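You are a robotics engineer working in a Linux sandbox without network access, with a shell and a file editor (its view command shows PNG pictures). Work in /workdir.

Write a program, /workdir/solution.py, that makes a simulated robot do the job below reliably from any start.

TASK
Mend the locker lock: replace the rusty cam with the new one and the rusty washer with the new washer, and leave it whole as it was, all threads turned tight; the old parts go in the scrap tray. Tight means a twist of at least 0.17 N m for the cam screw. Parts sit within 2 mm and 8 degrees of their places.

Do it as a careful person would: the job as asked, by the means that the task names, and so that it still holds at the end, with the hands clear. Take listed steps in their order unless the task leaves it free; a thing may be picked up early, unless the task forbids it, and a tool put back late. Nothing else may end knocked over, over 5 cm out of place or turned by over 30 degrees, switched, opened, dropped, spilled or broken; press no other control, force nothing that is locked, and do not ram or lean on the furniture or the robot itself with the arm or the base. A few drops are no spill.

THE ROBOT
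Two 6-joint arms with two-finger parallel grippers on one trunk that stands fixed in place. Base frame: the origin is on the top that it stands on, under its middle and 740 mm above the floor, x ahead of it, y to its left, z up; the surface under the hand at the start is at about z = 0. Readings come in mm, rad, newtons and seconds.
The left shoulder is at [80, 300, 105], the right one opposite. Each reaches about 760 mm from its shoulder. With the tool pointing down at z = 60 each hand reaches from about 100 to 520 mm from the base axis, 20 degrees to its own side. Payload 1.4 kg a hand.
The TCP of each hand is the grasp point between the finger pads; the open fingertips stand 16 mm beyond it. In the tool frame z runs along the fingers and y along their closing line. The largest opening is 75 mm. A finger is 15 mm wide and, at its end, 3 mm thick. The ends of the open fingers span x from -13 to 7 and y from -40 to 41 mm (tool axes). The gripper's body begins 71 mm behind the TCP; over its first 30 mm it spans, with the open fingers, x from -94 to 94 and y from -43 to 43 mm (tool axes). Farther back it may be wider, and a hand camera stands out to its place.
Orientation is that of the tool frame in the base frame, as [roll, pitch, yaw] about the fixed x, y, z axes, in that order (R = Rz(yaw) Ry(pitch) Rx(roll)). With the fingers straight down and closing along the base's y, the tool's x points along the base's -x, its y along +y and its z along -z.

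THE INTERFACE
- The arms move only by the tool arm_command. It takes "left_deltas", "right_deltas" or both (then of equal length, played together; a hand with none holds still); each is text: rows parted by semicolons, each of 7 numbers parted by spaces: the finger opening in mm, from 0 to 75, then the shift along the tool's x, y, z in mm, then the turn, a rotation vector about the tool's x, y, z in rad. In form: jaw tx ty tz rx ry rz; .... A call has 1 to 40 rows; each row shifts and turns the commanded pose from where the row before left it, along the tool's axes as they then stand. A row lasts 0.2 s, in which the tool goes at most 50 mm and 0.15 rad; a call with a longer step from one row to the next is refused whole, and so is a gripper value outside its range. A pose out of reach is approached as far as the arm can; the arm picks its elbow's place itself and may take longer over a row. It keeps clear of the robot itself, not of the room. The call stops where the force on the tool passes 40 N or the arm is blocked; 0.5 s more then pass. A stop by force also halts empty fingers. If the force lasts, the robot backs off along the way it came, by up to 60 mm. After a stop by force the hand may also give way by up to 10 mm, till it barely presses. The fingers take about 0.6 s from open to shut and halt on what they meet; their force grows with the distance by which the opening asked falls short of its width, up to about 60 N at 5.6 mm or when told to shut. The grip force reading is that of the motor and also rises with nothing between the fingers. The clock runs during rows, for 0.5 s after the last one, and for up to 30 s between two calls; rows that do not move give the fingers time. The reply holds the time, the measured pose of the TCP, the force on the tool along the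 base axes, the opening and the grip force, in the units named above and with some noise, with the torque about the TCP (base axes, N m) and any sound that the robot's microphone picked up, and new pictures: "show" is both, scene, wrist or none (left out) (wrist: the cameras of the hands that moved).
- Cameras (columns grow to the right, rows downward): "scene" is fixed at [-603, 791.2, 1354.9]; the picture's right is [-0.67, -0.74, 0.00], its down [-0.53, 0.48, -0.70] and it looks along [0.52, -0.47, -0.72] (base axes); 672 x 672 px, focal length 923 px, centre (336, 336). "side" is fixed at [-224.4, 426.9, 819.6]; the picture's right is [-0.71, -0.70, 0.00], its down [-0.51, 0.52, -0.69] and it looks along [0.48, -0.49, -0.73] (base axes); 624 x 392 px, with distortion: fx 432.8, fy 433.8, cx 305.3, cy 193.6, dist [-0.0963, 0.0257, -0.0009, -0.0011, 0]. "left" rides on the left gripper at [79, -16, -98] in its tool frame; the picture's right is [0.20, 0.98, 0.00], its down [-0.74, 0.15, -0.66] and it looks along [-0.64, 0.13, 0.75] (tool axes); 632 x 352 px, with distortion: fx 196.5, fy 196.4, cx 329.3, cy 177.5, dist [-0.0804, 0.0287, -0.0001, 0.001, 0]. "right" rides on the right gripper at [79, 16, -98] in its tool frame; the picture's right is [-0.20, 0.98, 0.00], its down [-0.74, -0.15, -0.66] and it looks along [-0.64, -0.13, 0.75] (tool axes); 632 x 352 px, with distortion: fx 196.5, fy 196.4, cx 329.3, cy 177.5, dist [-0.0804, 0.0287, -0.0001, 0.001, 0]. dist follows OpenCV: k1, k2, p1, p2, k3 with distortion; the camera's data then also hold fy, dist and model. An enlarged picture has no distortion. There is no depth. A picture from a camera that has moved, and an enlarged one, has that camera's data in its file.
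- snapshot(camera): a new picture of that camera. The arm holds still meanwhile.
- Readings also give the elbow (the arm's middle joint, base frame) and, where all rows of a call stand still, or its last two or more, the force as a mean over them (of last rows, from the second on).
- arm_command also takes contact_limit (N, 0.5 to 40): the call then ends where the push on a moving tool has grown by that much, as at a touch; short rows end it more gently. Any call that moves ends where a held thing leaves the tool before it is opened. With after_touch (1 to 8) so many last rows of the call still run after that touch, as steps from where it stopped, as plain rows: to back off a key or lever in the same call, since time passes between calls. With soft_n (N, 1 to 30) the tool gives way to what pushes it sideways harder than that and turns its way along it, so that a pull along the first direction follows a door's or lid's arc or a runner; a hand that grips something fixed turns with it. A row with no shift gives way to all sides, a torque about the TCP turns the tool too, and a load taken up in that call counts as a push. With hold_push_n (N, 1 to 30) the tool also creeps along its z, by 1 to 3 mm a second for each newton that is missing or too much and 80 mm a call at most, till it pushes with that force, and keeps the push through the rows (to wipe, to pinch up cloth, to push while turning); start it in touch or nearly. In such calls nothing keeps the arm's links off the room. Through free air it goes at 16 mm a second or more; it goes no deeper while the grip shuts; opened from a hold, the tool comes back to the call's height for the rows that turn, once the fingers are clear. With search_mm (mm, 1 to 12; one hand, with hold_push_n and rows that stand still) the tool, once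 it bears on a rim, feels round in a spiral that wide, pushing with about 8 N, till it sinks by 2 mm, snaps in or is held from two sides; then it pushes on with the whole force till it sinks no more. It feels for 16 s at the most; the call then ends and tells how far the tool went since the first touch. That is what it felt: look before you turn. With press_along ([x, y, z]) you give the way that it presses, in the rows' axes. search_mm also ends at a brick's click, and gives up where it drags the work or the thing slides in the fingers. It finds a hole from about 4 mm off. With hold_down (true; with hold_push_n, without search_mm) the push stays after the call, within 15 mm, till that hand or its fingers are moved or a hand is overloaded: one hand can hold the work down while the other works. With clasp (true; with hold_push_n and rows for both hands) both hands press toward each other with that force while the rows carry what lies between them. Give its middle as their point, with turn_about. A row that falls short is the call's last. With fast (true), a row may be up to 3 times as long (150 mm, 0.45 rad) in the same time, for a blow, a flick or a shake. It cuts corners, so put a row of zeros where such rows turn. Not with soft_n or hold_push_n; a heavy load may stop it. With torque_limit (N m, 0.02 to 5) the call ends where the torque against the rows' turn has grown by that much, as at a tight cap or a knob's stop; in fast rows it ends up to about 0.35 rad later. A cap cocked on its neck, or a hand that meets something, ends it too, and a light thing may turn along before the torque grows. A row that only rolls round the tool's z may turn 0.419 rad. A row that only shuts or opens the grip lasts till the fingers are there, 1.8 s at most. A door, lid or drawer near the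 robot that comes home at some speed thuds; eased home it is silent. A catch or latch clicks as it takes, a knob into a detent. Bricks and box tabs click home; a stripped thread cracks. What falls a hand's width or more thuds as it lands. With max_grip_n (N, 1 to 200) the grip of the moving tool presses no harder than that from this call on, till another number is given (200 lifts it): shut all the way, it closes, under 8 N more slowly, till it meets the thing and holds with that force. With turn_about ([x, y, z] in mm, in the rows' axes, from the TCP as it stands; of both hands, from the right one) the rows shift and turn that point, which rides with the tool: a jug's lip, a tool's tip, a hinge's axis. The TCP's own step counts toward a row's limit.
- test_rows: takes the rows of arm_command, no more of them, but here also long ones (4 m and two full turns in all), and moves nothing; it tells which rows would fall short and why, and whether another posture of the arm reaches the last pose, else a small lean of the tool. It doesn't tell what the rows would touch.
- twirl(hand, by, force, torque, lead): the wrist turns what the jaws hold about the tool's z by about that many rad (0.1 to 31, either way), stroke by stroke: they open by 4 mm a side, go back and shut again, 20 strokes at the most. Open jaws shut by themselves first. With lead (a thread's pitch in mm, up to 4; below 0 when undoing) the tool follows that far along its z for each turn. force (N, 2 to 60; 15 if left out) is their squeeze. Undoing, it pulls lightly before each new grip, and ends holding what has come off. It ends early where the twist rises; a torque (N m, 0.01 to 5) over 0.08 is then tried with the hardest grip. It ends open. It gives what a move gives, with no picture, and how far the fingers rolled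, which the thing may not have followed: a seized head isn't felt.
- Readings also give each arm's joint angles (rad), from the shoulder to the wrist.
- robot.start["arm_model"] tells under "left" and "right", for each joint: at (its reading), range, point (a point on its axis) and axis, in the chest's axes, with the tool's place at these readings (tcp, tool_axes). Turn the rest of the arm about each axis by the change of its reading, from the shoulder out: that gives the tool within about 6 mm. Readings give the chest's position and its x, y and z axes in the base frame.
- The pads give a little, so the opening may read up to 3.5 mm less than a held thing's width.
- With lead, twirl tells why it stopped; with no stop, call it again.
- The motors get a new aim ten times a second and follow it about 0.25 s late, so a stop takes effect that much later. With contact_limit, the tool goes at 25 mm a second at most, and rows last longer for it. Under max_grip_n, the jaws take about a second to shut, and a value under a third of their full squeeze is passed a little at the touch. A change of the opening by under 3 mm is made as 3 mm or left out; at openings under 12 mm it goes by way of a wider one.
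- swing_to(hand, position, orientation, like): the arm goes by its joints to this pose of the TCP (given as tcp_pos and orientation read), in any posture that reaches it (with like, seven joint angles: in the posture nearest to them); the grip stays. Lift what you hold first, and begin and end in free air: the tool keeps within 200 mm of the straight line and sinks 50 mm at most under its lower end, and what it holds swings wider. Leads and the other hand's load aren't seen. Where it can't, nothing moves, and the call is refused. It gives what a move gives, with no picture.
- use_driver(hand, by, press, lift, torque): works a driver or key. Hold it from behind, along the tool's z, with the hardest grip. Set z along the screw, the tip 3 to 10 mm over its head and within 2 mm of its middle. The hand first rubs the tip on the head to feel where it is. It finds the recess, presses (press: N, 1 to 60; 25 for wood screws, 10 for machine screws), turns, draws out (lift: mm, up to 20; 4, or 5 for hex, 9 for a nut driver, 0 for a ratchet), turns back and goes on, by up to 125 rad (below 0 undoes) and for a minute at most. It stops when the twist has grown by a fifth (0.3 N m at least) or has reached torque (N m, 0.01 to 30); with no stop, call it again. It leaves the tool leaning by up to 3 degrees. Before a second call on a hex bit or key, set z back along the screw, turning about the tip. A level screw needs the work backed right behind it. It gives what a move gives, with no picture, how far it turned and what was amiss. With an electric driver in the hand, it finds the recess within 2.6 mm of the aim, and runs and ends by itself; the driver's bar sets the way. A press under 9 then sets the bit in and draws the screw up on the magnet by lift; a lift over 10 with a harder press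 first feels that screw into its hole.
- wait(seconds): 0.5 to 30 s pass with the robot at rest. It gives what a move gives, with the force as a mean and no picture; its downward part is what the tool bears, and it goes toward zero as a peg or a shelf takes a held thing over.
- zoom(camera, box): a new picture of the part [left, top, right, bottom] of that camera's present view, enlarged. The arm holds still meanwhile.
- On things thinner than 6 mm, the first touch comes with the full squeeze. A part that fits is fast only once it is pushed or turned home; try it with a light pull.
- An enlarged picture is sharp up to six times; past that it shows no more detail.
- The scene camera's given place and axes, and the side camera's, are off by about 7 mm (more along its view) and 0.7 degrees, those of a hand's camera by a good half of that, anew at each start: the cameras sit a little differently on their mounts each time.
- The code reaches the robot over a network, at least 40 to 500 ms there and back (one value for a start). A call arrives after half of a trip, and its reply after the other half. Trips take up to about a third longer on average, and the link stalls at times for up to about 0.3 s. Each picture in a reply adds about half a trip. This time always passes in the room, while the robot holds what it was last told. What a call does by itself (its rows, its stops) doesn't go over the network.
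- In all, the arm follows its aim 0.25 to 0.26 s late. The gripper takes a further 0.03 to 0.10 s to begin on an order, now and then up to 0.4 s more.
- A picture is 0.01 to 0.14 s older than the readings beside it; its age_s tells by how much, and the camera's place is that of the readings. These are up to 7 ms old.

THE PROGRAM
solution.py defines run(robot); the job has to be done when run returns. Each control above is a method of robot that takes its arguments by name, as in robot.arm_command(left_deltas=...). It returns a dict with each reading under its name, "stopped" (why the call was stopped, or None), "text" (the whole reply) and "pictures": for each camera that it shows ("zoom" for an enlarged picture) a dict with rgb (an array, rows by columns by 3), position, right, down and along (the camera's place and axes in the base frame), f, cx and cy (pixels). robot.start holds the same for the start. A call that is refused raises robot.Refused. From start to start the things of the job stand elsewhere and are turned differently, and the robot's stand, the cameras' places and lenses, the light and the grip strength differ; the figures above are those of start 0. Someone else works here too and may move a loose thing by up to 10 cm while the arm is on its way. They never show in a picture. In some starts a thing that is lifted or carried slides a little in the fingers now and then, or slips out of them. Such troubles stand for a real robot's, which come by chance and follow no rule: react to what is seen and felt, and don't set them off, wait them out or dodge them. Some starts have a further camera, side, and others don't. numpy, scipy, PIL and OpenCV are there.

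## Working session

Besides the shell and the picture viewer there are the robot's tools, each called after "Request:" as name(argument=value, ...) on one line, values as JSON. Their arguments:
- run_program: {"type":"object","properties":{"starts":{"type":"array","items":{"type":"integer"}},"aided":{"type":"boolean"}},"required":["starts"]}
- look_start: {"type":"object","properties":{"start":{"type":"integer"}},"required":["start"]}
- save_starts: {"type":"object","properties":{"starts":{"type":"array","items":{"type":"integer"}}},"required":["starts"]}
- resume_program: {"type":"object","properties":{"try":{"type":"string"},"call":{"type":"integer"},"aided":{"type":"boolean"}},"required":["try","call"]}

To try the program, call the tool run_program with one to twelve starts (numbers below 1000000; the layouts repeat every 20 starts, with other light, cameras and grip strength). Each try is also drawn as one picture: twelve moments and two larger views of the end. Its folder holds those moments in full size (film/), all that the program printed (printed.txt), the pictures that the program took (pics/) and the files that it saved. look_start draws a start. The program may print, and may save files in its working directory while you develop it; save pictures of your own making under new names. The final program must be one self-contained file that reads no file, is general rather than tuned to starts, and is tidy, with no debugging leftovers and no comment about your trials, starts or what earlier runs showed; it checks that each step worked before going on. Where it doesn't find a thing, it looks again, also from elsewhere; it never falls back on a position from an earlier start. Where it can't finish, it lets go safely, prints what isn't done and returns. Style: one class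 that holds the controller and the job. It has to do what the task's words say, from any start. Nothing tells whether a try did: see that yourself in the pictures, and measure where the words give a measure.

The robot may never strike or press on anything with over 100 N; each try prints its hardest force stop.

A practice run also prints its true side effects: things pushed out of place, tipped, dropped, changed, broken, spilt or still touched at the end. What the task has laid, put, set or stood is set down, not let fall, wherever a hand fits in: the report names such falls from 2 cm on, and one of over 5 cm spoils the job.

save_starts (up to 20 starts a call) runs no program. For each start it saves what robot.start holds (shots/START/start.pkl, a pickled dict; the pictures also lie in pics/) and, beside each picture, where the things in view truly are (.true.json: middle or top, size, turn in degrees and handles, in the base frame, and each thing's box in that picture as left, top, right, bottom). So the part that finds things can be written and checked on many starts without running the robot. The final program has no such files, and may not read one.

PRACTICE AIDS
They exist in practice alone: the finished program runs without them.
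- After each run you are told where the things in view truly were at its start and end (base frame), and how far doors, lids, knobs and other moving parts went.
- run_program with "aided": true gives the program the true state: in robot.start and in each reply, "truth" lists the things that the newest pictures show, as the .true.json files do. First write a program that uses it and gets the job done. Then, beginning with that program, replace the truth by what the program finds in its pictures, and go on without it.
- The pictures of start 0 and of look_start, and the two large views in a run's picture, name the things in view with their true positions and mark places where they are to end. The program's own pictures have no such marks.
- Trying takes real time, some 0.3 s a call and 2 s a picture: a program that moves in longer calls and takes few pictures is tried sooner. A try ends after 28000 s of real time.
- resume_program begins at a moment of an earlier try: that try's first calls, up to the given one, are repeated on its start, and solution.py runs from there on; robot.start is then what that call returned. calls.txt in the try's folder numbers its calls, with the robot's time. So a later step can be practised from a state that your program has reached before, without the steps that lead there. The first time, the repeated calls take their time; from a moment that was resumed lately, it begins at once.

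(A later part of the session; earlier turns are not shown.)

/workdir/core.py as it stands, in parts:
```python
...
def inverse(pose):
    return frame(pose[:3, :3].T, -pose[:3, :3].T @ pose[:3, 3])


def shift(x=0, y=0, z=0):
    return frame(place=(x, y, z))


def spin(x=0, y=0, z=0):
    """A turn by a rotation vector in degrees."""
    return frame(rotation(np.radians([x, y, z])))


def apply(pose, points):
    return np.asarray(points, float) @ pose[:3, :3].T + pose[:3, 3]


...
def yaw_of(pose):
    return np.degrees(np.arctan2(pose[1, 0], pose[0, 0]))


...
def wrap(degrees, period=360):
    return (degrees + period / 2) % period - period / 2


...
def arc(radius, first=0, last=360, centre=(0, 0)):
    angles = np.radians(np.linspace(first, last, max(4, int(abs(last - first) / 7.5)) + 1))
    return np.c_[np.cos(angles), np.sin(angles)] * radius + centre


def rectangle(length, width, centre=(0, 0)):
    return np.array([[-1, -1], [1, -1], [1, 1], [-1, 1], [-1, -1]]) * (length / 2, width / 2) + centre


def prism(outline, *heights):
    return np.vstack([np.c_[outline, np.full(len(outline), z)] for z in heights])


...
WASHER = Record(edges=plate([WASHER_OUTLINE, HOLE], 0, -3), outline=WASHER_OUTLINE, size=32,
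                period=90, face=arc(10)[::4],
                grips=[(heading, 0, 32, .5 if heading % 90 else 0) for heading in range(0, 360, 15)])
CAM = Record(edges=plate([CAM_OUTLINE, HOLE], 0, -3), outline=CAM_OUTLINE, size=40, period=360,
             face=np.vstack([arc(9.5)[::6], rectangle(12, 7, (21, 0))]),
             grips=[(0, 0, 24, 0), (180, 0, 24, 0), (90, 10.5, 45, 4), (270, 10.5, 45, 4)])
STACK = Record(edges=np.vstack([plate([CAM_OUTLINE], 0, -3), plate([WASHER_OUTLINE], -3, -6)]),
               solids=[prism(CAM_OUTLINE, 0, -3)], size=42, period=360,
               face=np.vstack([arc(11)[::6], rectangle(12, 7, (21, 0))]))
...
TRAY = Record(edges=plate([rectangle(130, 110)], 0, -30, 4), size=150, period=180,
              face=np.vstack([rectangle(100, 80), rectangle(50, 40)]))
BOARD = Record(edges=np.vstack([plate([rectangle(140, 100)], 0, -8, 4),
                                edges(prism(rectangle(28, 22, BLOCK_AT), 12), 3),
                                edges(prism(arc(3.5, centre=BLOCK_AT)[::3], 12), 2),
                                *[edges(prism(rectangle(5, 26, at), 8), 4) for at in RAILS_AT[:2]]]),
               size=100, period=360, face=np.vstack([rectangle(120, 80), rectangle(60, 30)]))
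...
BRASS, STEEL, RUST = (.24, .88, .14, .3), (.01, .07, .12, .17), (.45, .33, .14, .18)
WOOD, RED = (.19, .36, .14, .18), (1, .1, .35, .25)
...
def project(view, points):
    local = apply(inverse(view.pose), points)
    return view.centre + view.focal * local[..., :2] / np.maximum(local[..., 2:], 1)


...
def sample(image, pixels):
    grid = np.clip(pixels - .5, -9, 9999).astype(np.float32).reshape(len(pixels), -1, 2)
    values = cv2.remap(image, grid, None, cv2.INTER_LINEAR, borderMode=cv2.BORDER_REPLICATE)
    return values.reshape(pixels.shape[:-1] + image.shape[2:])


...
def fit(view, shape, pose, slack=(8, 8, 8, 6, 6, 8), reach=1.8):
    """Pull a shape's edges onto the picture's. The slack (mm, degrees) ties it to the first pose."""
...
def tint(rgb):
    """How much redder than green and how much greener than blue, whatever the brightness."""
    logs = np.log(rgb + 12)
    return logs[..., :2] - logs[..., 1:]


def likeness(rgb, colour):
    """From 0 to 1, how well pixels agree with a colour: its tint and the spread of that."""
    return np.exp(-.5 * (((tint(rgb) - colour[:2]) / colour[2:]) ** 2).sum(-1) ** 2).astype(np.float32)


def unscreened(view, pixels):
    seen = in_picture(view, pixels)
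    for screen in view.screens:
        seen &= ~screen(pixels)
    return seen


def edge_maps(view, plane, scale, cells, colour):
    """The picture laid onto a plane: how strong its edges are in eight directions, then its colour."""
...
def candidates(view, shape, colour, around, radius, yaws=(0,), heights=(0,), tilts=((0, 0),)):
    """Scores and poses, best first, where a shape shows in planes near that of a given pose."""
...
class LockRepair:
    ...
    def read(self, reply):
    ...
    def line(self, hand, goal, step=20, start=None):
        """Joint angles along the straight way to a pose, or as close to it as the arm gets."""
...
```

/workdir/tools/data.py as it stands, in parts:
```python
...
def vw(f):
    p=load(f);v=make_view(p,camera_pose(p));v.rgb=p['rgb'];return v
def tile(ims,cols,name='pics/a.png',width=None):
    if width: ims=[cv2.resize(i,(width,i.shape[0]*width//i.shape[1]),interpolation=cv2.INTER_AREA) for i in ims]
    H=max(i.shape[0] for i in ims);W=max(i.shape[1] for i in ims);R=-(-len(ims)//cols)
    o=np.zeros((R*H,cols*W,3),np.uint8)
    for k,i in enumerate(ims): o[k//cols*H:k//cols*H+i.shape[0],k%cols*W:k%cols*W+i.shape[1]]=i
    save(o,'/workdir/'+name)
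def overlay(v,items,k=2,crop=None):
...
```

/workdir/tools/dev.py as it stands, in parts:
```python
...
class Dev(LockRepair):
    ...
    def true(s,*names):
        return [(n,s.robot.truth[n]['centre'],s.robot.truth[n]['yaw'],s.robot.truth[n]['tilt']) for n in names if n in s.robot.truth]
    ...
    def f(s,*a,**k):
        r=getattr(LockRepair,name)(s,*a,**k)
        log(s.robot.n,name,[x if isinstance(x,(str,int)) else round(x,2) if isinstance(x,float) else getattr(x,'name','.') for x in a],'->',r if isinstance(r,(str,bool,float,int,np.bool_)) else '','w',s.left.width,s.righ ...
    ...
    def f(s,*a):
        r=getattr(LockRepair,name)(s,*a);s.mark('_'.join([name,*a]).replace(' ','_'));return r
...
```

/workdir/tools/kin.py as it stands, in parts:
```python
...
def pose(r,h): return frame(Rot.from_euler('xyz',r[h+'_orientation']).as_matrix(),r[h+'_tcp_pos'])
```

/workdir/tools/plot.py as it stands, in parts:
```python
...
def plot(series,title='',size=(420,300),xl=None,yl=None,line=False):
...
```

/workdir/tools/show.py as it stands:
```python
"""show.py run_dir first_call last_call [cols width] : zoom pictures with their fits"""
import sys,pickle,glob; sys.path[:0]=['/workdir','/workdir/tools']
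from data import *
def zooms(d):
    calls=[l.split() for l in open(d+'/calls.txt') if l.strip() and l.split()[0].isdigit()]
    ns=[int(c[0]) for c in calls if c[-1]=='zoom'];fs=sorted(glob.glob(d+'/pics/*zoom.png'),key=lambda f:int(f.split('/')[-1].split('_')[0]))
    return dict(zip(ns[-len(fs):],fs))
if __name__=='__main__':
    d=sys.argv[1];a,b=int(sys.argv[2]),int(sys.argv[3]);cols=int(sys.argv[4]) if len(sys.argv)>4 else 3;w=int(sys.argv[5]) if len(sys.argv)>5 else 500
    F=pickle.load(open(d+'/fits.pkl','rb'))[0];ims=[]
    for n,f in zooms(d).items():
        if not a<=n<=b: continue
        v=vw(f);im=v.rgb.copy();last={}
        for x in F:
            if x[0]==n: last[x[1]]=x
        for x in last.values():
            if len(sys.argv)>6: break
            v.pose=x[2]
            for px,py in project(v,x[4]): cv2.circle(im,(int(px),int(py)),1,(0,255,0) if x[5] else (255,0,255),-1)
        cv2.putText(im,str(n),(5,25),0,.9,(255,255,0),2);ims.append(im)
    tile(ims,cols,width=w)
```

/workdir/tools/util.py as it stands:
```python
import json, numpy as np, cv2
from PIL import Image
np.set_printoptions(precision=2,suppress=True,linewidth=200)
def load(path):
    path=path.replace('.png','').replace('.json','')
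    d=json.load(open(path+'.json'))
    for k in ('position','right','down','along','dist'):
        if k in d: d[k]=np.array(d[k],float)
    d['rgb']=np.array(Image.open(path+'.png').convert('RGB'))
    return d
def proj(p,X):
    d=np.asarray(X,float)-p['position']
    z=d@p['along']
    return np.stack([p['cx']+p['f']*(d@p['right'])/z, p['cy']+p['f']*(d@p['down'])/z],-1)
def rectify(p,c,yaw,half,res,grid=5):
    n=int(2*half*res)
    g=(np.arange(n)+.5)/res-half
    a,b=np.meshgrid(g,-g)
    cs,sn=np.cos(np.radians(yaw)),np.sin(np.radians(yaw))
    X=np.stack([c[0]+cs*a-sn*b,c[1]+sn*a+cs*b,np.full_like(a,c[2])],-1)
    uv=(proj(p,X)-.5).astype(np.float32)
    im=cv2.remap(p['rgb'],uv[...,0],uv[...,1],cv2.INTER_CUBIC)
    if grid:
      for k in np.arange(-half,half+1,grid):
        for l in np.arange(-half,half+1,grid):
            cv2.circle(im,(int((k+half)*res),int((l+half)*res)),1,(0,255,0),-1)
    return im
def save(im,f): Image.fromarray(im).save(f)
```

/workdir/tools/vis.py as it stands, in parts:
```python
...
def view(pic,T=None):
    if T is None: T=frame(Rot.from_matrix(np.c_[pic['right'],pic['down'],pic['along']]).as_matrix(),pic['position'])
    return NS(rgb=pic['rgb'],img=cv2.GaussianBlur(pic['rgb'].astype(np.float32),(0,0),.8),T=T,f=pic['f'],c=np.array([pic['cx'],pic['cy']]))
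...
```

View /workdir/pics/a.png

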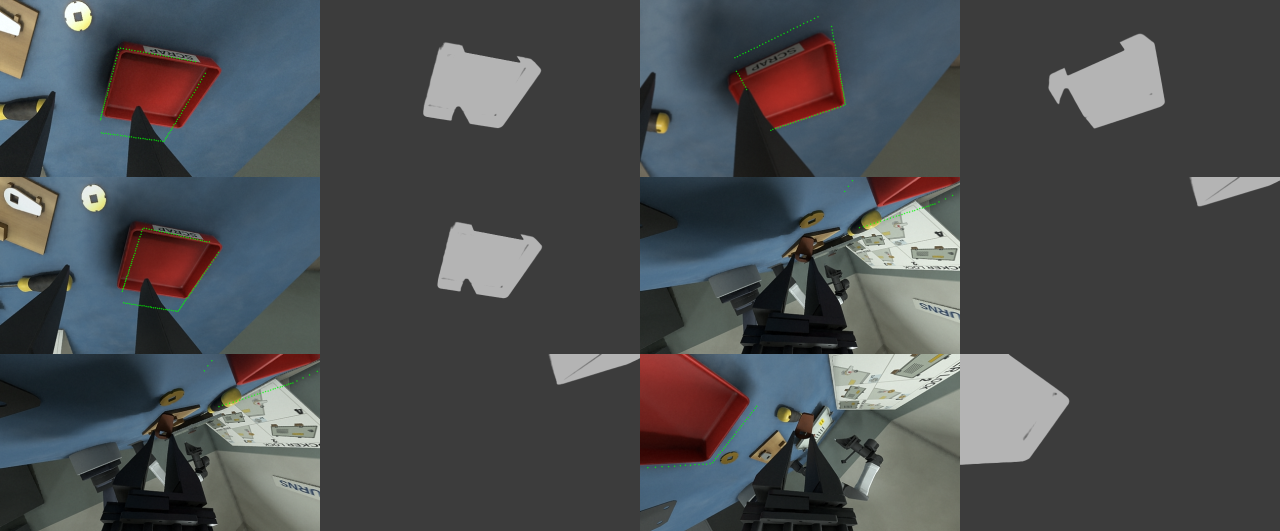

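```bash
cd /workdir; cat > /tmp/tray.py <<'EOF'
import sys,time; sys.path[:0]=['/workdir','/workdir/tools']
from data import *; from show import zooms
from scipy.optimize import least_squares
def truth(s):
    L={}
    for c in ('scene','side','left','right'):
        try:
            for t in json.load(open(f'/workdir/shots/{s%20}/pics/000_{c}.true.json'))['things']: L[t['name']]=t
        except FileNotFoundError: pass
    return L
BOX=prism(rectangle(130,110),0,-30)
def beyond(view,points,pixels):
    hull = cv2.convexHull(project(view, points).astype(np.float32),returnPoints=False)[:, 0]
    hull=project(view,points)[hull]
    sides = np.roll(hull, -1, 0) - hull
    normals = sides[:, ::-1] * (1, -1) / (np.linalg.norm(sides, axis=1)[:, None] + 1e-9)
    return (pixels @ normals.T - (hull * normals).sum(1)).max(-1)
def fit_blot(view,guess):
    h,w=view.image.shape[:2]
    pixels=np.mgrid[4:w:10,4:h:10].reshape(2,-1).T.astype(float)
    pixels=pixels[unscreened(view,pixels)]
    red=np.clip((tint(sample(view.image,pixels))[:,0]-.45)/.3,0,1)
    def placed(p): return guess@shift(*p[:3])@spin(z=p[3])
    def cover(p): return .5-.5*np.tanh(beyond(view,apply(placed(p),BOX),pixels)/10)
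    def res(p): return np.r_[cover(p)-red,p[:3]/(30,30,4)]
    fits=[least_squares(res,[0,0,0,yaw],max_nfev=20) for yaw in (0,45,90,135)]
    best=min(fits,key=lambda f:f.cost);c=cover(best.x)
    return placed(best.x),np.minimum(c,red).sum()/np.maximum(c,red).sum(),sorted(round(f.cost) for f in fits),red.sum()
ims=[];rng=np.random.default_rng(0);n=0
for d in sorted(glob.glob('/workdir/runs/04[2678]_*')):
    s=int(d.split('start')[-1]);t=truth(s)['red scrap tray'];Z=zooms(d)
    try: FF=pickle.load(open(d+'/fits.pkl','rb'))[0]
    except Exception: continue
    for F in FF:
        if F[1]!='TRAY' or F[0] not in Z: continue
        v=vw(Z[F[0]]);v.pose=F[2]
        v.screens=[lambda px:sample(v.image,px).max(-1)<45]
        T=shift(*t['centre'][:2],30)@spin(z=t['yaw'])
        if np.linalg.norm((F[3]-T)[:2,3])>80: continue
        g=shift(*rng.uniform(-25,25,2))@T@spin(z=rng.uniform(0,180))
        t0=time.process_time();p,iou,costs,area=fit_blot(v,g);t0=time.process_time()-t0
        e=lambda p:f"{np.linalg.norm((p-T)[:2,3]):5.1f} {wrap(yaw_of(p)-t['yaw'],180):4.0f}"
        bad=abs(wrap(yaw_of(p)-t['yaw'],180))>10;n+=1
        if bad or iou<.85 or n%8==0: print(d[-11:],F[0],'old',e(F[3]),'new',e(p),f'z {p[2,3]:.0f} iou {iou:.2f}',costs,round(area),f'{t0:.2f}s','BAD'*int(bad))
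        if bad: ims.append(overlay(v,[(TRAY,p)],1))
print(n)
if ims: tile(ims[:12],4,width=320)
EOF
python3 /tmp/tray.py
```

```text
/042_start0 5 old  15.1   -1 new  12.8   -1 z 27 iou 0.84 [10, 10, 22, 22] 252 0.14s 
042_start13 5 old   3.1   -2 new   8.5   -1 z 29 iou 0.61 [34, 34, 47, 56] 258 0.16s 
042_start13 261 old   9.3    1 new   5.7    0 z 29 iou 0.77 [13, 13, 24, 25] 202 0.09s 
042_start13 269 old  11.4    1 new   9.0    1 z 30 iou 0.79 [13, 13, 25, 35] 222 0.10s 
042_start13 295 old   6.1    1 new   9.5    2 z 28 iou 0.78 [17, 17, 25, 25] 240 0.08s 
042_start13 303 old   8.1    1 new   7.6    0 z 28 iou 0.75 [18, 18, 32, 42] 225 0.10s 
042_start17 25 old  11.4    1 new  12.5    1 z 29 iou 0.82 [6, 6, 16, 16] 163 0.09s 
042_start17 168 old   4.0    3 new   5.7    2 z 28 iou 0.74 [14, 14, 23, 23] 178 0.10s 
042_start17 176 old   6.1    3 new   6.9    2 z 28 iou 0.81 [11, 11, 20, 26] 258 0.10s 
042_start17 229 old  14.2    2 new   6.1    3 z 29 iou 0.73 [19, 19, 31, 31] 203 0.10s 
042_start17 237 old   7.8    3 new   5.6    3 z 29 iou 0.79 [15, 15, 31, 31] 265 0.09s 
/042_start5 5 old   7.2   -2 new   5.4   -2 z 27 iou 0.79 [12, 12, 32, 42] 278 0.10s 
/042_start5 200 old  24.5    2 new  35.6    3 z 31 iou 0.72 [13, 13, 20, 20] 137 0.09s 
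/042_start7 5 old  29.8  -84 new  18.7    7 z 28 iou 0.83 [10, 10, 23, 23] 240 0.09s 
/042_start8 5 old   5.2   89 new  11.7   -2 z 27 iou 0.78 [10, 10, 22, 22] 169 0.08s 
/042_start8 196 old   8.0   -3 new   5.8   -4 z 30 iou 0.85 [4, 4, 10, 10] 191 0.09s 
/042_start8 204 old  19.3   -3 new  25.4   -3 z 31 iou 0.82 [10, 10, 18, 18] 206 0.10s 
/042_start8 221 old  21.6   -0 new  22.1   -2 z 27 iou 0.76 [15, 15, 26, 26] 207 0.09s 
/042_start8 229 old  21.9   -1 new  19.6   -1 z 29 iou 0.80 [14, 14, 32, 33] 274 0.12s 
046_start20 5 old  12.1   -3 new  12.3   -2 z 28 iou 0.82 [8, 8, 18, 18] 197 0.08s 
046_start20 161 old  22.3    1 new  17.5  -88 z 29 iou 0.78 [3, 3, 7, 7] 62 0.09s BAD
046_start20 163 old  46.7   49 new  19.2  -86 z 28 iou 0.80 [3, 3, 3, 3] 66 0.10s BAD
046_start20 190 old  10.6    3 new   8.0    2 z 26 iou 0.93 [6, 6, 14, 14] 468 0.08s 
046_start26 5 old  12.1   -2 new   6.1   -2 z 28 iou 0.80 [9, 9, 23, 33] 230 0.09s 
046_start26 172 old  12.1    3 new  14.1    3 z 31 iou 0.80 [9, 9, 12, 12] 167 0.09s 
046_start26 179 old  12.7    2 new  14.0    2 z 31 iou 0.82 [11, 11, 18, 18] 221 0.08s 
046_start26 198 old   9.3    2 new  11.3    2 z 31 iou 0.83 [12, 12, 16, 16] 248 0.09s 
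046_start26 205 old   9.9    2 new  11.7    2 z 32 iou 0.81 [14, 14, 24, 24] 253 0.08s 
046_start27 5 old  13.2    5 new  14.7    5 z 28 iou 0.83 [8, 8, 9, 19] 193 0.11s 
046_start27 186 old  14.5  -85 new   8.5    6 z 27 iou 0.75 [17, 17, 27, 27] 214 0.10s 
046_start27 193 old  19.2    4 new  19.8    5 z 28 iou 0.82 [10, 10, 27, 27] 290 0.10s 
046_start27 218 old  35.6  -86 new  25.5    4 z 27 iou 0.74 [17, 17, 29, 29] 203 0.12s 
046_start27 225 old  23.1    4 new  24.9    5 z 27 iou 0.79 [15, 15, 15, 30] 271 0.10s 
046_start33 5 old  11.0   89 new   5.8   -2 z 29 iou 0.70 [16, 27, 27, 30] 238 0.11s 
046_start33 188 old  12.8    2 new  13.0    1 z 29 iou 0.82 [10, 10, 25, 25] 267 0.10s 
046_start33 204 old   9.2    1 new   9.5    1 z 27 iou 0.78 [15, 15, 26, 26] 226 0.09s 
046_start33 211 old  15.2    1 new   9.9    0 z 27 iou 0.77 [16, 16, 30, 30] 230 0.10s 
048_start40 5 old   4.1  -90 new  13.4   -2 z 27 iou 0.82 [8, 8, 19, 19] 208 0.09s 
048_start40 181 old   7.5   -1 new   6.2    0 z 29 iou 0.80 [14, 14, 32, 34] 290 0.09s 
048_start40 188 old  12.3    0 new   5.1    1 z 27 iou 0.77 [14, 14, 32, 46] 256 0.10s 
048_start40 206 old   7.4  -89 new   8.4    1 z 27 iou 0.71 [21, 21, 29, 29] 189 0.09s 
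048_start40 213 old   6.8   -1 new   6.1   -0 z 30 iou 0.76 [22, 22, 41, 43] 310 0.09s 
048_start42 5 old  11.6   -2 new  13.1   -2 z 29 iou 0.79 [9, 9, 22, 26] 216 0.09s 
048_start42 201 old  18.5   -6 new  19.0   -6 z 28 iou 0.82 [9, 9, 19, 19] 217 0.09s 
048_start42 208 old  31.8   -5 new  24.1   -5 z 25 iou 0.76 [17, 17, 26, 26] 196 0.08s 
048_start42 227 old  21.1   -6 new  13.9   -7 z 27 iou 0.77 [14, 14, 21, 21] 194 0.08s 
048_start42 234 old  23.4   -5 new  21.3   -6 z 27 iou 0.74 [22, 22, 22, 38] 232 0.11s 
048_start43 5 old  13.5   -1 new  20.6    1 z 29 iou 0.84 [7, 7, 19, 19] 206 0.09s 
048_start43 151 old   8.4    1 new   6.3    0 z 27 iou 0.77 [17, 17, 29, 29] 255 0.10s 
048_start43 159 old  23.6  -88 new   7.8    1 z 28 iou 0.78 [17, 34, 38, 48] 288 0.10s 
048_start43 181 old  12.2  -89 new   4.9   -1 z 28 iou 0.69 [14, 14, 20, 20] 122 0.10s 
048_start43 188 old  12.1  -89 new   5.1    0 z 27 iou 0.78 [15, 15, 30, 32] 229 0.10s 
048_start43 201 old  12.6  -89 new   7.3    1 z 29 iou 0.73 [21, 21, 28, 36] 233 0.09s 
048_start43 208 old   8.5    2 new   8.6    2 z 30 iou 0.74 [22, 22, 38, 38] 264 0.09s 
048_start45 5 old  11.9   -2 new   5.6   -2 z 27 iou 0.77 [10, 10, 23, 28] 212 0.10s 
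048_start45 198 old  32.2    6 new  36.4    5 z 30 iou 0.74 [14, 14, 21, 23] 141 0.09s 
048_start45 205 old  36.3    5 new  37.7    0 z 32 iou 0.82 [10, 10, 20, 32] 208 0.09s 
048_start45 223 old  32.0    3 new  35.1    3 z 32 iou 0.81 [14, 14, 21, 21] 261 0.09s 
048_start45 230 old  32.6    2 new  36.9    1 z 33 iou 0.80 [16, 26, 35, 40] 245 0.12s 
048_start47 5 old  17.6    5 new  21.0    7 z 28 iou 0.82 [8, 8, 17, 17] 191 0.17s 
048_start47 155 old   9.8    6 new   9.6    6 z 26 iou 0.66 [21, 23, 28, 35] 172 0.10s 
048_start47 163 old   4.1    6 new   6.1    6 z 27 iou 0.62 [30, 37, 45, 45] 210 0.10s 
048_start47 178 old   2.6    6 new   2.6    6 z 28 iou 0.67 [29, 42, 48, 48] 228 0.11s 
048_start47 185 old   4.4    6 new   3.7    6 z 29 iou 0.64 [35, 53, 54, 57] 240 0.11s 
048_start53 5 old  10.2   89 new   7.9   -1 z 29 iou 0.65 [21, 21, 32, 32] 227 0.11s 
048_start53 177 old   6.5    1 new   8.6    1 z 30 iou 0.84 [7, 7, 17, 17] 230 0.08s 
048_start53 185 old   7.5    2 new   6.9   -0 z 29 iou 0.80 [12, 12, 25, 25] 233 0.09s 
048_start53 202 old   4.7    2 new   8.3    3 z 27 iou 0.79 [17, 17, 27, 27] 263 0.09s 
048_start53 210 old  10.8    1 new   6.9    1 z 27 iou 0.76 [18, 18, 31, 33] 225 0.10s 
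048_start56 5 old  10.5    5 new   7.8    5 z 28 iou 0.83 [7, 7, 20, 20] 225 0.08s 
048_start58 5 old   4.1    1 new  11.8    0 z 29 iou 0.76 [7, 7, 17, 17] 134 0.09s 
048_start58 157 old   2.1    1 new   4.7    2 z 27 iou 0.74 [20, 20, 34, 34] 223 0.11s 
048_start58 164 old   1.5    1 new   2.5    1 z 29 iou 0.77 [18, 18, 36, 36] 261 0.12s 
048_start58 212 old   5.2    1 new   4.7    2 z 27 iou 0.76 [20, 20, 32, 32] 248 0.10s 
048_start58 219 old   5.5    1 new   4.4    1 z 29 iou 0.77 [19, 19, 38, 53] 287 0.10s 
77
```

```bash
cd /workdir; python3 - <<'EOF'
s=open('/tmp/tray.py').read()
s=s.replace("def res(p): return np.r_[cover(p)-red,p[:3]/(30,30,4)]","def res(p): return np.r_[(cover(p)-red)*(.5+.5*red),p/(60,60,12,180)]")
s=s.replace("if bad or iou<.85 or n%8==0:","if bad or iou<.68 or n%8==0 or np.linalg.norm((p-T)[:2,3])>20:")
open('/tmp/tray.py','w').write(s)
EOF
python3 /tmp/tray.py
```

```text
042_start13 5 old   3.1   -2 new   6.1   -1 z 34 iou 0.61 [18, 18, 26, 26] 258 0.14s 
042_start17 168 old   4.0    3 new   4.1    2 z 31 iou 0.73 [5, 5, 9, 10] 178 0.14s 
/042_start5 200 old  24.5    2 new  31.7    4 z 38 iou 0.72 [5, 5, 9, 9] 137 0.11s 
/042_start8 196 old   8.0   -3 new   3.0   -4 z 34 iou 0.84 [2, 2, 4, 5] 191 0.14s 
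/042_start8 204 old  19.3   -3 new  20.1   -3 z 38 iou 0.82 [4, 4, 8, 8] 206 0.15s 
/042_start8 221 old  21.6   -0 new  22.2   -2 z 31 iou 0.75 [5, 6, 10, 10] 207 0.10s 
/042_start8 229 old  21.9   -1 new  20.1   -1 z 33 iou 0.79 [6, 6, 6, 14] 274 0.11s 
046_start20 161 old  22.3    1 new  20.4    2 z 27 iou 0.78 [1, 1, 2, 2] 62 0.09s 
046_start20 163 old  46.7   49 new  15.4  -86 z 27 iou 0.79 [1, 1, 1, 1] 66 0.13s BAD
046_start20 190 old  10.6    3 new   7.5    2 z 28 iou 0.92 [2, 2, 4, 4] 468 0.10s 
046_start27 193 old  19.2    4 new  18.5    5 z 33 iou 0.81 [5, 5, 12, 12] 290 0.09s 
046_start27 218 old  35.6  -86 new  23.9    4 z 30 iou 0.74 [6, 6, 11, 11] 203 0.11s 
046_start27 225 old  23.1    4 new  23.2    4 z 32 iou 0.78 [6, 6, 6, 13] 271 0.10s 
048_start40 5 old   4.1  -90 new  13.4   -1 z 30 iou 0.82 [3, 4, 8, 8] 208 0.10s 
048_start42 201 old  18.5   -6 new  21.1   -6 z 31 iou 0.81 [4, 4, 8, 8] 217 0.09s 
048_start42 208 old  31.8   -5 new  25.5   -6 z 26 iou 0.76 [5, 5, 10, 10] 196 0.09s 
048_start42 227 old  21.1   -6 new  16.4   -6 z 30 iou 0.76 [5, 5, 8, 8] 194 0.09s 
048_start42 234 old  23.4   -5 new  23.2   -6 z 31 iou 0.73 [7, 7, 8, 14] 232 0.10s 
048_start43 208 old   8.5    2 new   8.7    2 z 35 iou 0.74 [8, 8, 13, 15] 264 0.08s 
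048_start45 198 old  32.2    6 new  33.5    6 z 36 iou 0.73 [5, 5, 8, 8] 141 0.10s 
048_start45 205 old  36.3    5 new  33.8    1 z 40 iou 0.82 [4, 4, 10, 10] 208 0.10s 
048_start45 223 old  32.0    3 new  33.3    3 z 38 iou 0.81 [5, 5, 9, 9] 261 0.10s 
048_start45 230 old  32.6    2 new  34.2    1 z 40 iou 0.80 [6, 6, 12, 12] 245 0.12s 
048_start47 155 old   9.8    6 new   8.3    5 z 28 iou 0.66 [8, 8, 8, 10] 172 0.10s 
048_start47 163 old   4.1    6 new   5.7    5 z 30 iou 0.62 [12, 12, 17, 19] 210 0.11s 
048_start47 178 old   2.6    6 new   2.9    6 z 32 iou 0.67 [11, 11, 16, 29] 228 0.16s 
048_start47 185 old   4.4    6 new   4.2    6 z 34 iou 0.64 [13, 13, 20, 24] 240 0.12s 
048_start53 5 old  10.2   89 new   5.3   -1 z 35 iou 0.65 [12, 12, 19, 20] 227 0.11s 
048_start56 5 old  10.5    5 new   8.7    5 z 32 iou 0.82 [3, 3, 10, 10] 225 0.10s 
77
```

```bash
cd /workdir; for r in 042_start7 046_start27 047_start27 048_start47; do echo "== $r"; awk '/MARK scrap_rusty_washer/{f=1} f' runs/$r/log.txt | grep -v "trim\|fit BOARD" | head -22 | cut -c1-130; done; cat runs/047_start27/log.txt | head -20 | cut -c1-130
```

```text
== 042_start7
== 046_start27
225 MARK scrap_rusty_washer 503.0
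225   plan left new washer (15, False) None
225   plan left new washer (15,) None
225   plan right new washer (15,) cost 99.7 h105 l30 open 46
229   fit LOOSE_SCREW OK 0.74 0.33 [192.81  27.17  46.53] yaw 50.9 [-0.1  0.3]
229   fit BLOCK OK 0.86 0.68 [193.96  30.62  22.18] yaw 82.5 [-0.7 -0.2]
231   fit LOOSE_SCREW OK 0.75 0.33 [193.24  27.48  38.93] yaw 50.9 [-0.5  0.5]
231   fit BLOCK OK 0.87 0.57 [194.68  30.49  21.77] yaw 82.4 [-0.6 -0.2]
233   fit BLOCK OK 0.86 0.58 [194.82  30.39  21.67] yaw 82.4 [-0.7 -0.1]
233   tip [0.4 0.2 3.2]
235   fit BLOCK OK 0.86 0.58 [194.28  30.75  21.69] yaw 82.5 [-0.7 -0.1]
235   tip [0.4 0.1 2.8]
237   fit BLOCK OK 0.86 0.57 [193.78  30.62  21.72] yaw 82.6 [-0.7 -0.1]
237   tip [0.3 0.1 2.9]
239   fit BLOCK OK 0.85 0.57 [194.37  30.65  21.69] yaw 82.5 [-0.7 -0.1]
239   tip [0.3 0.1 2.9]
241   fit BLOCK OK 0.87 0.57 [194.37  30.68  21.69] yaw 82.5 [-0.7 -0.1]
241   tip [0.3 0.1 2.8]
243   fit BLOCK OK 0.84 0.57 [194.24  30.73  21.68] yaw 82.5 [-0.7 -0.1]
243   tip [0.2 0.  2.8]
245   fit BLOCK OK 0.85 0.57 [194.19  30.64  21.77] yaw 82.5 [-0.7 -0.1]
245   tip [0.2 0.  2.6]
== 047_start27
== 048_start47
185 MARK scrap_rusty_washer 398.7
186   plan left new washer (15, False) cost 20.4 h150 l44 open 46
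186   plan left new washer (15,) cost 120.4 h150 l44 open 46
187   plan right new washer (15, False) cost 17.7 h120 l44 open 46
187   plan right new washer (15,) cost 117.7 h120 l44 open 46
189   fit WASHER NO 0.38 0.73 [ 84.06 -15.25   4.17] yaw 119.0 [-18.7  -0. ]
189   fit WASHER NO 0.42 0.73 [ 63.06 -18.52 -18.39] yaw 53.6 [-25.8  -8.6]
189 pick ['.', 'new washer'] -> False w 60.2 9.1 t 410.8
191   fit WASHER NO 0.36 0.73 [ 72.15 -15.76  -6.34] yaw 37.1 [-15.9  -0.8]
191   fit WASHER NO 0.41 0.73 [ 56.2  -15.46 -20.9 ] yaw 87.0 [-20.7  -7.6]
199   fit WASHER NO 0.43 0.71 [102.61 -28.18   2.96] yaw 42.9 [-12.    5.7]
199   fit WASHER OK 0.91 0.69 [101.91 -28.7    3.19] yaw 45.6 [-18.1   0.5]
199 survey ['.', 'left'] ->  w 60.2 9.1 t 431.8
199 find ['left', 'new washer'] ->  w 60.2 9.1 t 431.8
202   plan left new washer (15, False) cost 19.2 h150 l44 open 46
202   plan left new washer (15,) cost 119.2 h150 l44 open 46
207   plan right new washer (15, False) cost 19.3 h105 l37 open 46
207   plan right new washer (15,) cost 119.3 h105 l37 open 46
209   fit WASHER NO 0.45 0.72 [ 73.38 -19.63  -4.85] yaw 109.4 [-21.   -0.1]
209   fit WASHER NO 0.39 0.73 [ 63.48 -21.01 -15.26] yaw 57.6 [-27.1  -5.6]
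209 pick ['.', 'new washer'] -> False w 60.2 9.1 t 445.7
211   fit WASHER NO 0.37 0.73 [ 70.8  -21.3   -8.29] yaw 81.0 [-20.5   2.6]
```

```bash
cd /workdir; python3 tools/show.py runs/048_start47 186 232 4 320; python3 -c "
import json
for s in (7,16,6,13):
  L={}
  for c in ('scene','side','left','right'):
    try:
      for t in json.load(open(f'shots/{s}/pics/000_{c}.true.json'))['things']: L[t['name']]=t
    except Exception: pass
  print(s,[(n,L[n]['centre'],L[n]['yaw'],L[n].get('tilt')) for n in L if n in('new washer','spares board','cam screw') or 'driver' in n])
"
```

```text
7 [('new washer', [89.0, -18.0, 6.0], 128.0, 17), ('cam screw', [300.0, -90.0, 57.0], -90.0, 0), ('cross screwdriver', [349.0, 16.0, 15.0], -98.0, 0), ('spares board', [160.0, 33.0, 10.0], -99.0, 0)]
16 [('new washer', [129.0, 21.0, 2.0], 78.0, 0), ('cam screw', [300.0, -190.0, 57.0], -90.0, 0), ('cross screwdriver', [397.0, 5.0, 15.0], -59.0, 0), ('spares board', [182.0, -42.0, 10.0], -108.0, 0)]
6 [('new washer', [198.0, -160.0, 8.0], -116.0, 23), ('cam screw', [300.0, -190.0, 57.0], -90.0, 0), ('cross screwdriver', [320.0, -43.0, 15.0], -69.0, 0), ('spares board', [172.0, -89.0, 10.0], -60.0, 0)]
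13 [('new washer', [170.0, -255.0, 2.0], 65.0, 0), ('cam screw', [300.0, -190.0, 57.0], -90.0, 0), ('spares board', [183.0, -156.0, 10.0], -127.0, 0), ('cross screwdriver', [323.0, -44.0, 15.0], -86.0, 0)]
```

View /workdir/pics/a.png

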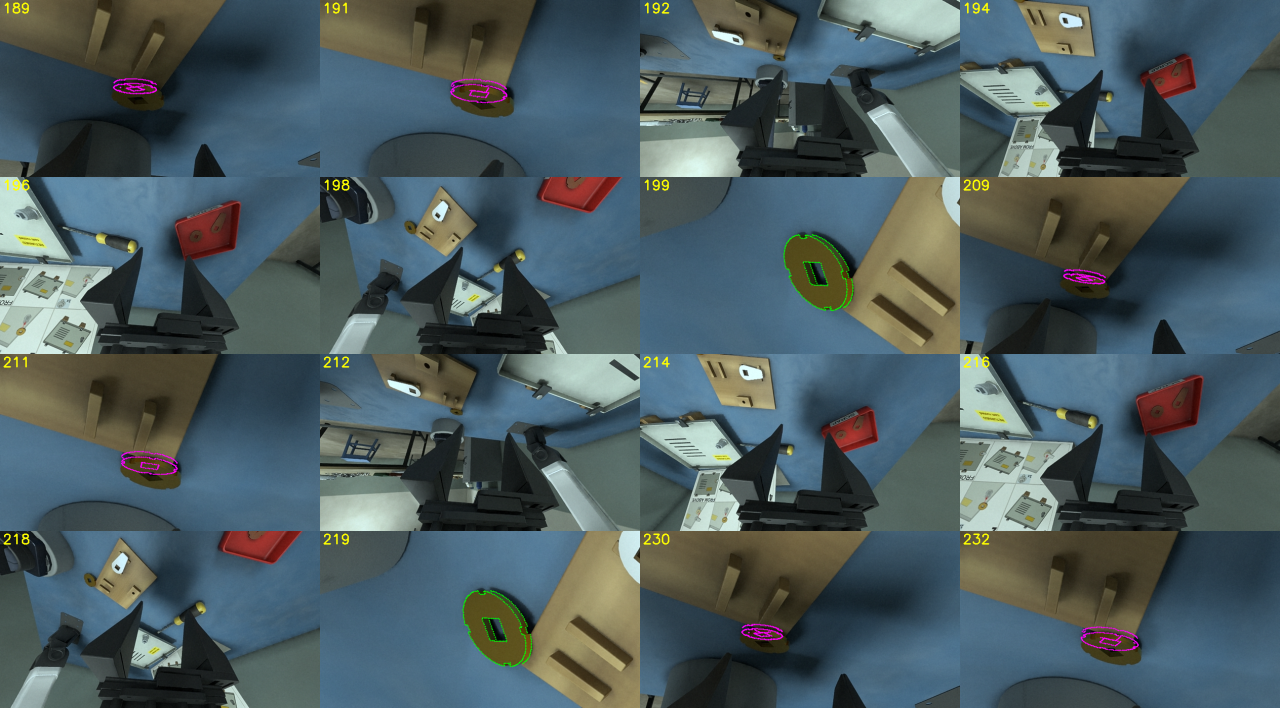

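```bash
cd /workdir; cat > /tmp/t8.py <<'EOF'
import sys,time; sys.path[:0]=['/workdir','/workdir/tools']
from data import *; from show import zooms
np.set_printoptions(precision=1,suppress=True)
d='/workdir/runs/048_start47';FF=pickle.load(open(d+'/fits.pkl','rb'))[0];Z=zooms(d)
G=[x for x in FF if x[0]==199][-1][3];ims=[]
for n in (189,191,209,211,230,232):
    F=[x for x in FF if x[0]==n][-1];v=vw(Z[n]);v.pose=F[2]
    print(n,'eye',apply(inverse(G),v.pose[:3,3]))
    t=time.process_time()
    C=candidates(v,WASHER,BRASS,G,40,range(0,90,10),np.linspace(-16,16,9))
    print('  ',[(round(float(s),2),p[:3,3].round()) for s,p in C[:4]],f'{time.process_time()-t:.1f}')
    fs=[fit(v,WASHER,p,reach=32/18) for s,p in C[:12]];b=max(fs,key=lambda f:f.score)
    print('  ',[round(float(f.score),2) for f in fs],b.pose[:3,3],np.degrees(b.pose[:2,2]))
    ims.append(overlay(v,[(WASHER,b.pose)],2,(b.pose[:3,3],40)))
tile(ims,3,width=400)
EOF
python3 /tmp/t8.py
```

```text
189 eye [119.3 -51.1  65.1]
   [(0.32, array([ 61., -20., -19.])), (0.31, array([ 61., -21., -19.])), (0.31, array([ 61., -20., -19.])), (0.31, array([ 61., -21., -19.]))] 0.2
   [0.36, 0.36, 0.34, 0.4, 0.37, 0.33, 0.39, 0.38, 0.33, 0.35, 0.34, 0.4] [ 76.3 -17.6  -4.4] [-21.5  -1. ]
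191 eye [ 187.2 -150.7  105.3]
   [(0.3, array([ 57., -22., -20.])), (0.3, array([ 65., -15., -13.])), (0.29, array([ 97., -16.,  14.])), (0.29, array([ 88., -18.,   7.]))] 0.2
   [0.37, 0.38, 0.29, 0.33, 0.37, 0.34, 0.35, 0.33, 0.27, 0.38, 0.3, 0.37] [ 63.  -15.6 -15.3] [-20.1  -2.8]
209 eye [125.8 -57.6  63. ]
   [(0.29, array([ 83., -18.,   5.])), (0.29, array([ 56., -23., -21.])), (0.28, array([ 53., -26., -21.])), (0.28, array([ 61., -24., -15.]))] 0.2
   [0.39, 0.34, 0.49, 0.45, 0.43, 0.44, 0.45, 0.48, 0.38, 0.42, 0.46, 0.39] [ 54.4 -27.5 -21. ] [-19.9   1.5]
211 eye [ 186.8 -147.9  109.3]
   [(0.3, array([ 57., -23., -20.])), (0.29, array([ 65., -23., -13.])), (0.29, array([ 65., -16., -14.])), (0.29, array([ 79., -20.,  -0.]))] 0.2
   [0.36, 0.36, 0.37, 0.34, 0.36, 0.34, 0.35, 0.3, 0.38, 0.33, 0.37, 0.27] [ 58.2 -21.5 -18.4] [-16.9   4.1]
230 eye [125.  -57.5  62.4]
   [(0.3, array([ 84., -17.,   6.])), (0.29, array([ 56., -23., -21.])), (0.29, array([ 63., -20., -14.])), (0.29, array([ 56., -22., -21.]))] 0.2
   [0.4, 0.4, 0.4, 0.36, 0.4, 0.37, 0.35, 0.41, 0.35, 0.39, 0.28, 0.39] [ 79.8 -16.2   0.4] [-21.4  -2. ]
232 eye [ 187.2 -147.7  110.3]
   [(0.3, array([ 66., -16., -13.])), (0.29, array([ 65., -16., -14.])), (0.28, array([ 87., -17.,   7.])), (0.28, array([ 80., -16.,   0.]))] 0.2
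   [0.35, 0.35, 0.28, 0.32, 0.31, 0.35, 0.26, 0.35, 0.34, 0.35, 0.33, 0.33] [ 62.9 -16.4 -15.4] [-19.6  -3.9]
```

View /workdir/pics/a.png

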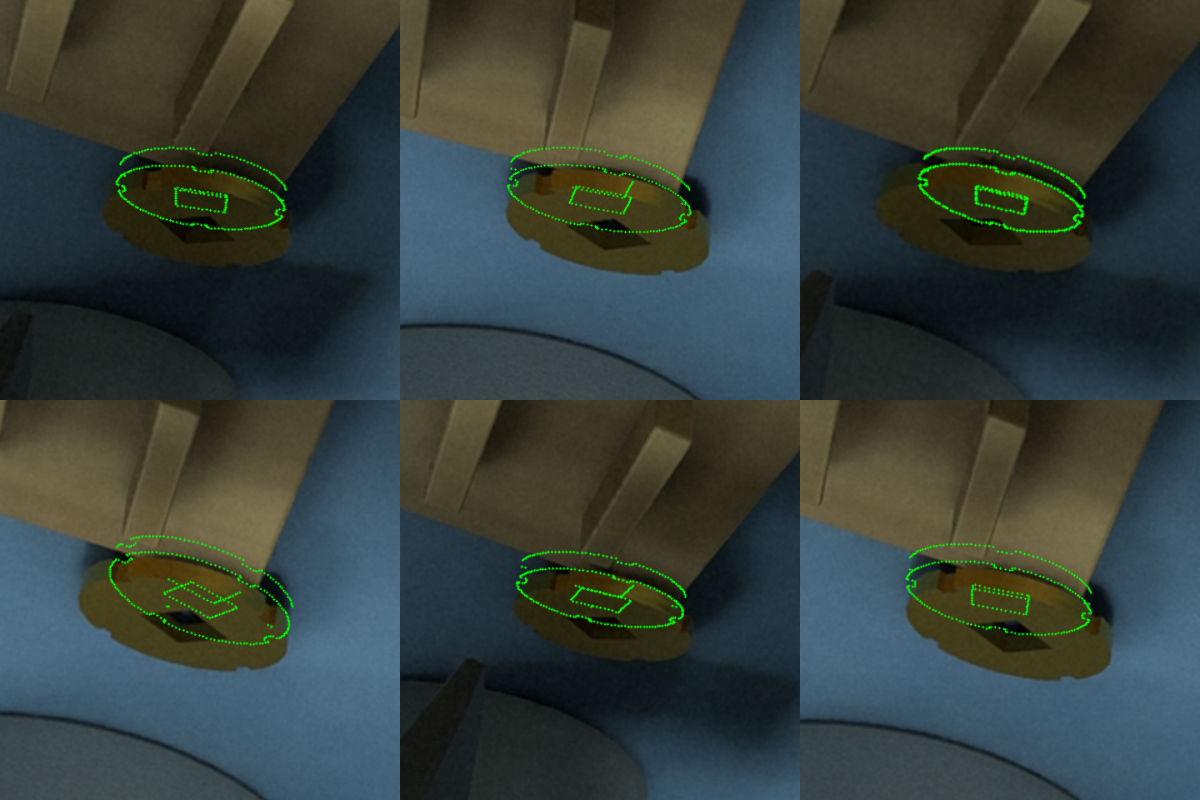

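```bash
cd /workdir; cat > /tmp/t8.py <<'EOF'
import sys,time; sys.path[:0]=['/workdir','/workdir/tools']
from data import *; from show import zooms
np.set_printoptions(precision=2,suppress=True)
d='/workdir/runs/048_start47';FF=pickle.load(open(d+'/fits.pkl','rb'))[0];Z=zooms(d)
G=[x for x in FF if x[0]==199][-1][3];ims=[]
for n in (189,191,209):
    F=[x for x in FF if x[0]==n][-1];v=vw(Z[n]);v.pose=F[2]
    fs=[fit(v,WASHER,shift(x,y,z)@G@spin(z=a),reach=2.5) for x in (-20,-14,-8) for y in (6,12) for z in (2,6) for a in (0,30,60)];b=max(fs,key=lambda f:f.score)
    print(n,round(b.score,2),b.pose[:3,3],np.degrees(b.pose[:2,2]),yaw_of(b.pose),yaw_of(G))
    px=project(v,apply(b.pose,prism(WASHER.face,0)));print('  tint',tint(sample(v.image,px)).mean(0),sample(v.image,px).mean(0),likeness(sample(v.image,px),BRASS).mean())
    print('  cand',[round(float(candidates(v,WASHER,c,b.pose,2)[0][0]),2) for c in (None,BRASS)])
    ims.append(overlay(v,[(WASHER,b.pose)],2,(b.pose[:3,3],40)))
    M=edge_maps(v,b.pose,44/32,40,BRASS);ims.append(np.repeat((np.max(M[:8],0)*255).astype(np.uint8)[...,None],3,2).repeat(6,0).repeat(6,1)[:480,:480])
tile(ims,6,width=210)
EOF
python3 /tmp/t8.py
```

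```text
189 0.8 [ 87.25 -13.94  11.81] [-16.5    0.61] 45.35031871218569 45.56029360830723
  tint [0.09 0.65] [40.48 36.18 13.09] 0.22957745
  cand [0.62, 0.29]
191 0.82 [ 86.49 -16.45  10.72] [-16.26  -0.27] 44.955652708909156 45.56029360830723
  tint [0.08 0.62] [65.23 59.42 26.49] 0.11598439
  cand [0.66, 0.24]
209 0.81 [ 86.5  -15.52  11.98] [-16.51   0.77] 45.84794747225569 45.56029360830723
  tint [0.07 0.58] [43.74 39.85 16.96] 0.07959027
  cand [0.63, 0.21]
```

View /workdir/pics/a.png

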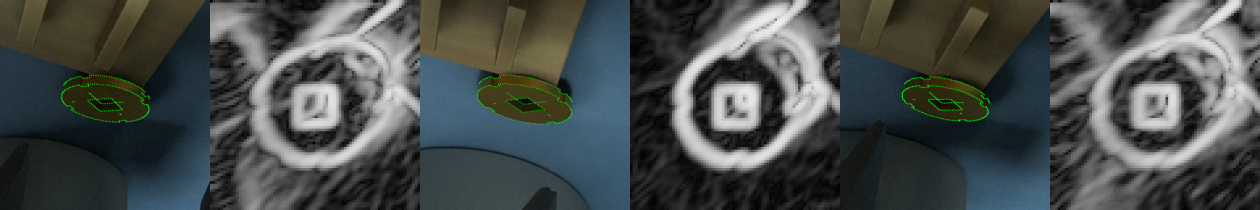

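```bash
cd /workdir; cat > /tmp/tints.py <<'EOF'
import sys,time; sys.path[:0]=['/workdir','/workdir/tools']
from data import *; from show import zooms
import matplotlib; matplotlib.use('Agg'); import matplotlib.pyplot as plt
P=[]
for d in sorted(glob.glob('/workdir/runs/04[2-8]_*')):
    try: FF=pickle.load(open(d+'/fits.pkl','rb'))[0];Z=zooms(d)
    except Exception: continue
    for k,F in enumerate(FF):
        if F[1] in('WASHER','CAM','BOARD','STACK','?') and F[0] in Z and (F[5] or F[1]=='WASHER') and (F[1]!='STACK' or k%6==0):
            v=vw(Z[F[0]]);v.pose=F[2];sh={'WASHER':WASHER,'CAM':CAM,'BOARD':BOARD,'STACK':STACK,'?':WASHER}[F[1]]
            if F[1]=='WASHER' and not F[5] and fit(v,WASHER,F[3]).score<.65: continue
            rgb=np.median(sample(v.image,project(v,apply(F[3],prism(sh.face,0)))),0);P.append((F[1],F[5],*tint(rgb),rgb[1]))
fig,ax=plt.subplots(figsize=(7,6))
for n,m in zip(('WASHER','CAM','BOARD','STACK','?'),'o+x1.'):
    Q=np.array([p[1:] for p in P if p[0]==n],float);ax.scatter(Q[:,1],Q[:,2],c=Q[:,3],marker=m,s=18+60*(1-Q[:,0]),vmin=20,vmax=240,label=n)
for c in (BRASS,STEEL,RUST,WOOD):
    a=arc(1.2)*c[2:]+c[:2];ax.plot(*a.T)
ax.legend();ax.grid();plt.tight_layout();plt.savefig('pics/a.png',dpi=90)
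EOF
python3 /tmp/tints.py
```

```text
Traceback (most recent call last):
  File "/tmp/tints.py", line 3, in <module>
    import matplotlib; matplotlib.use('Agg'); import matplotlib.pyplot as plt
    ^^^^^^^^^^^^^^^^^
ModuleNotFoundError: No module named 'matplotlib'
```

View /workdir/pics/a.png

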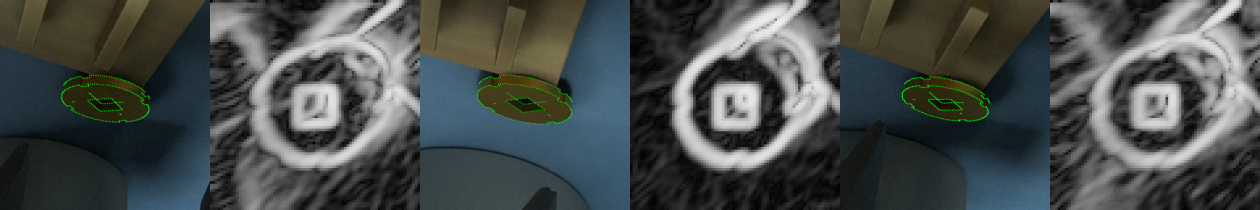

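```bash
cd /workdir; python3 - <<'EOF'
s=open('/tmp/tints.py').read()
s=s.replace("import matplotlib; matplotlib.use('Agg'); import matplotlib.pyplot as plt\n","")
s=s[:s.index('fig,ax')]+'''
im=np.full((620,520,3),255,np.uint8);xy=lambda a,b:(int(100+a*500),int(560-b*420))
for a in np.arange(-.2,.9,.1): cv2.line(im,xy(a,-.2),xy(a,1.3),(225,)*3);cv2.putText(im,f'{a:.1f}',xy(a,-.12),0,.35,(0,0,0))
for b in np.arange(0,1.3,.1): cv2.line(im,xy(-.2,b),xy(.9,b),(225,)*3);cv2.putText(im,f'{b:.1f}',xy(-.19,b),0,.35,(0,0,0))
C={'WASHER':(200,160,0),'CAM':(0,0,255),'BOARD':(0,150,0),'STACK':(200,0,0),'?':(255,0,255)}
for n,ok,a,b,g in P: cv2.circle(im,xy(a,b),2 if ok else 5,C[n],-1 if g<170 else 1)
for c in (BRASS,STEEL,RUST,WOOD): cv2.polylines(im,[np.array([xy(*p) for p in arc(1.2)*c[2:]+c[:2]])],True,(0,0,0))
save(im,'/workdir/pics/a.png')
'''
open('/tmp/tints.py','w').write(s)
EOF
python3 /tmp/tints.py
```

```text
(no output)
```

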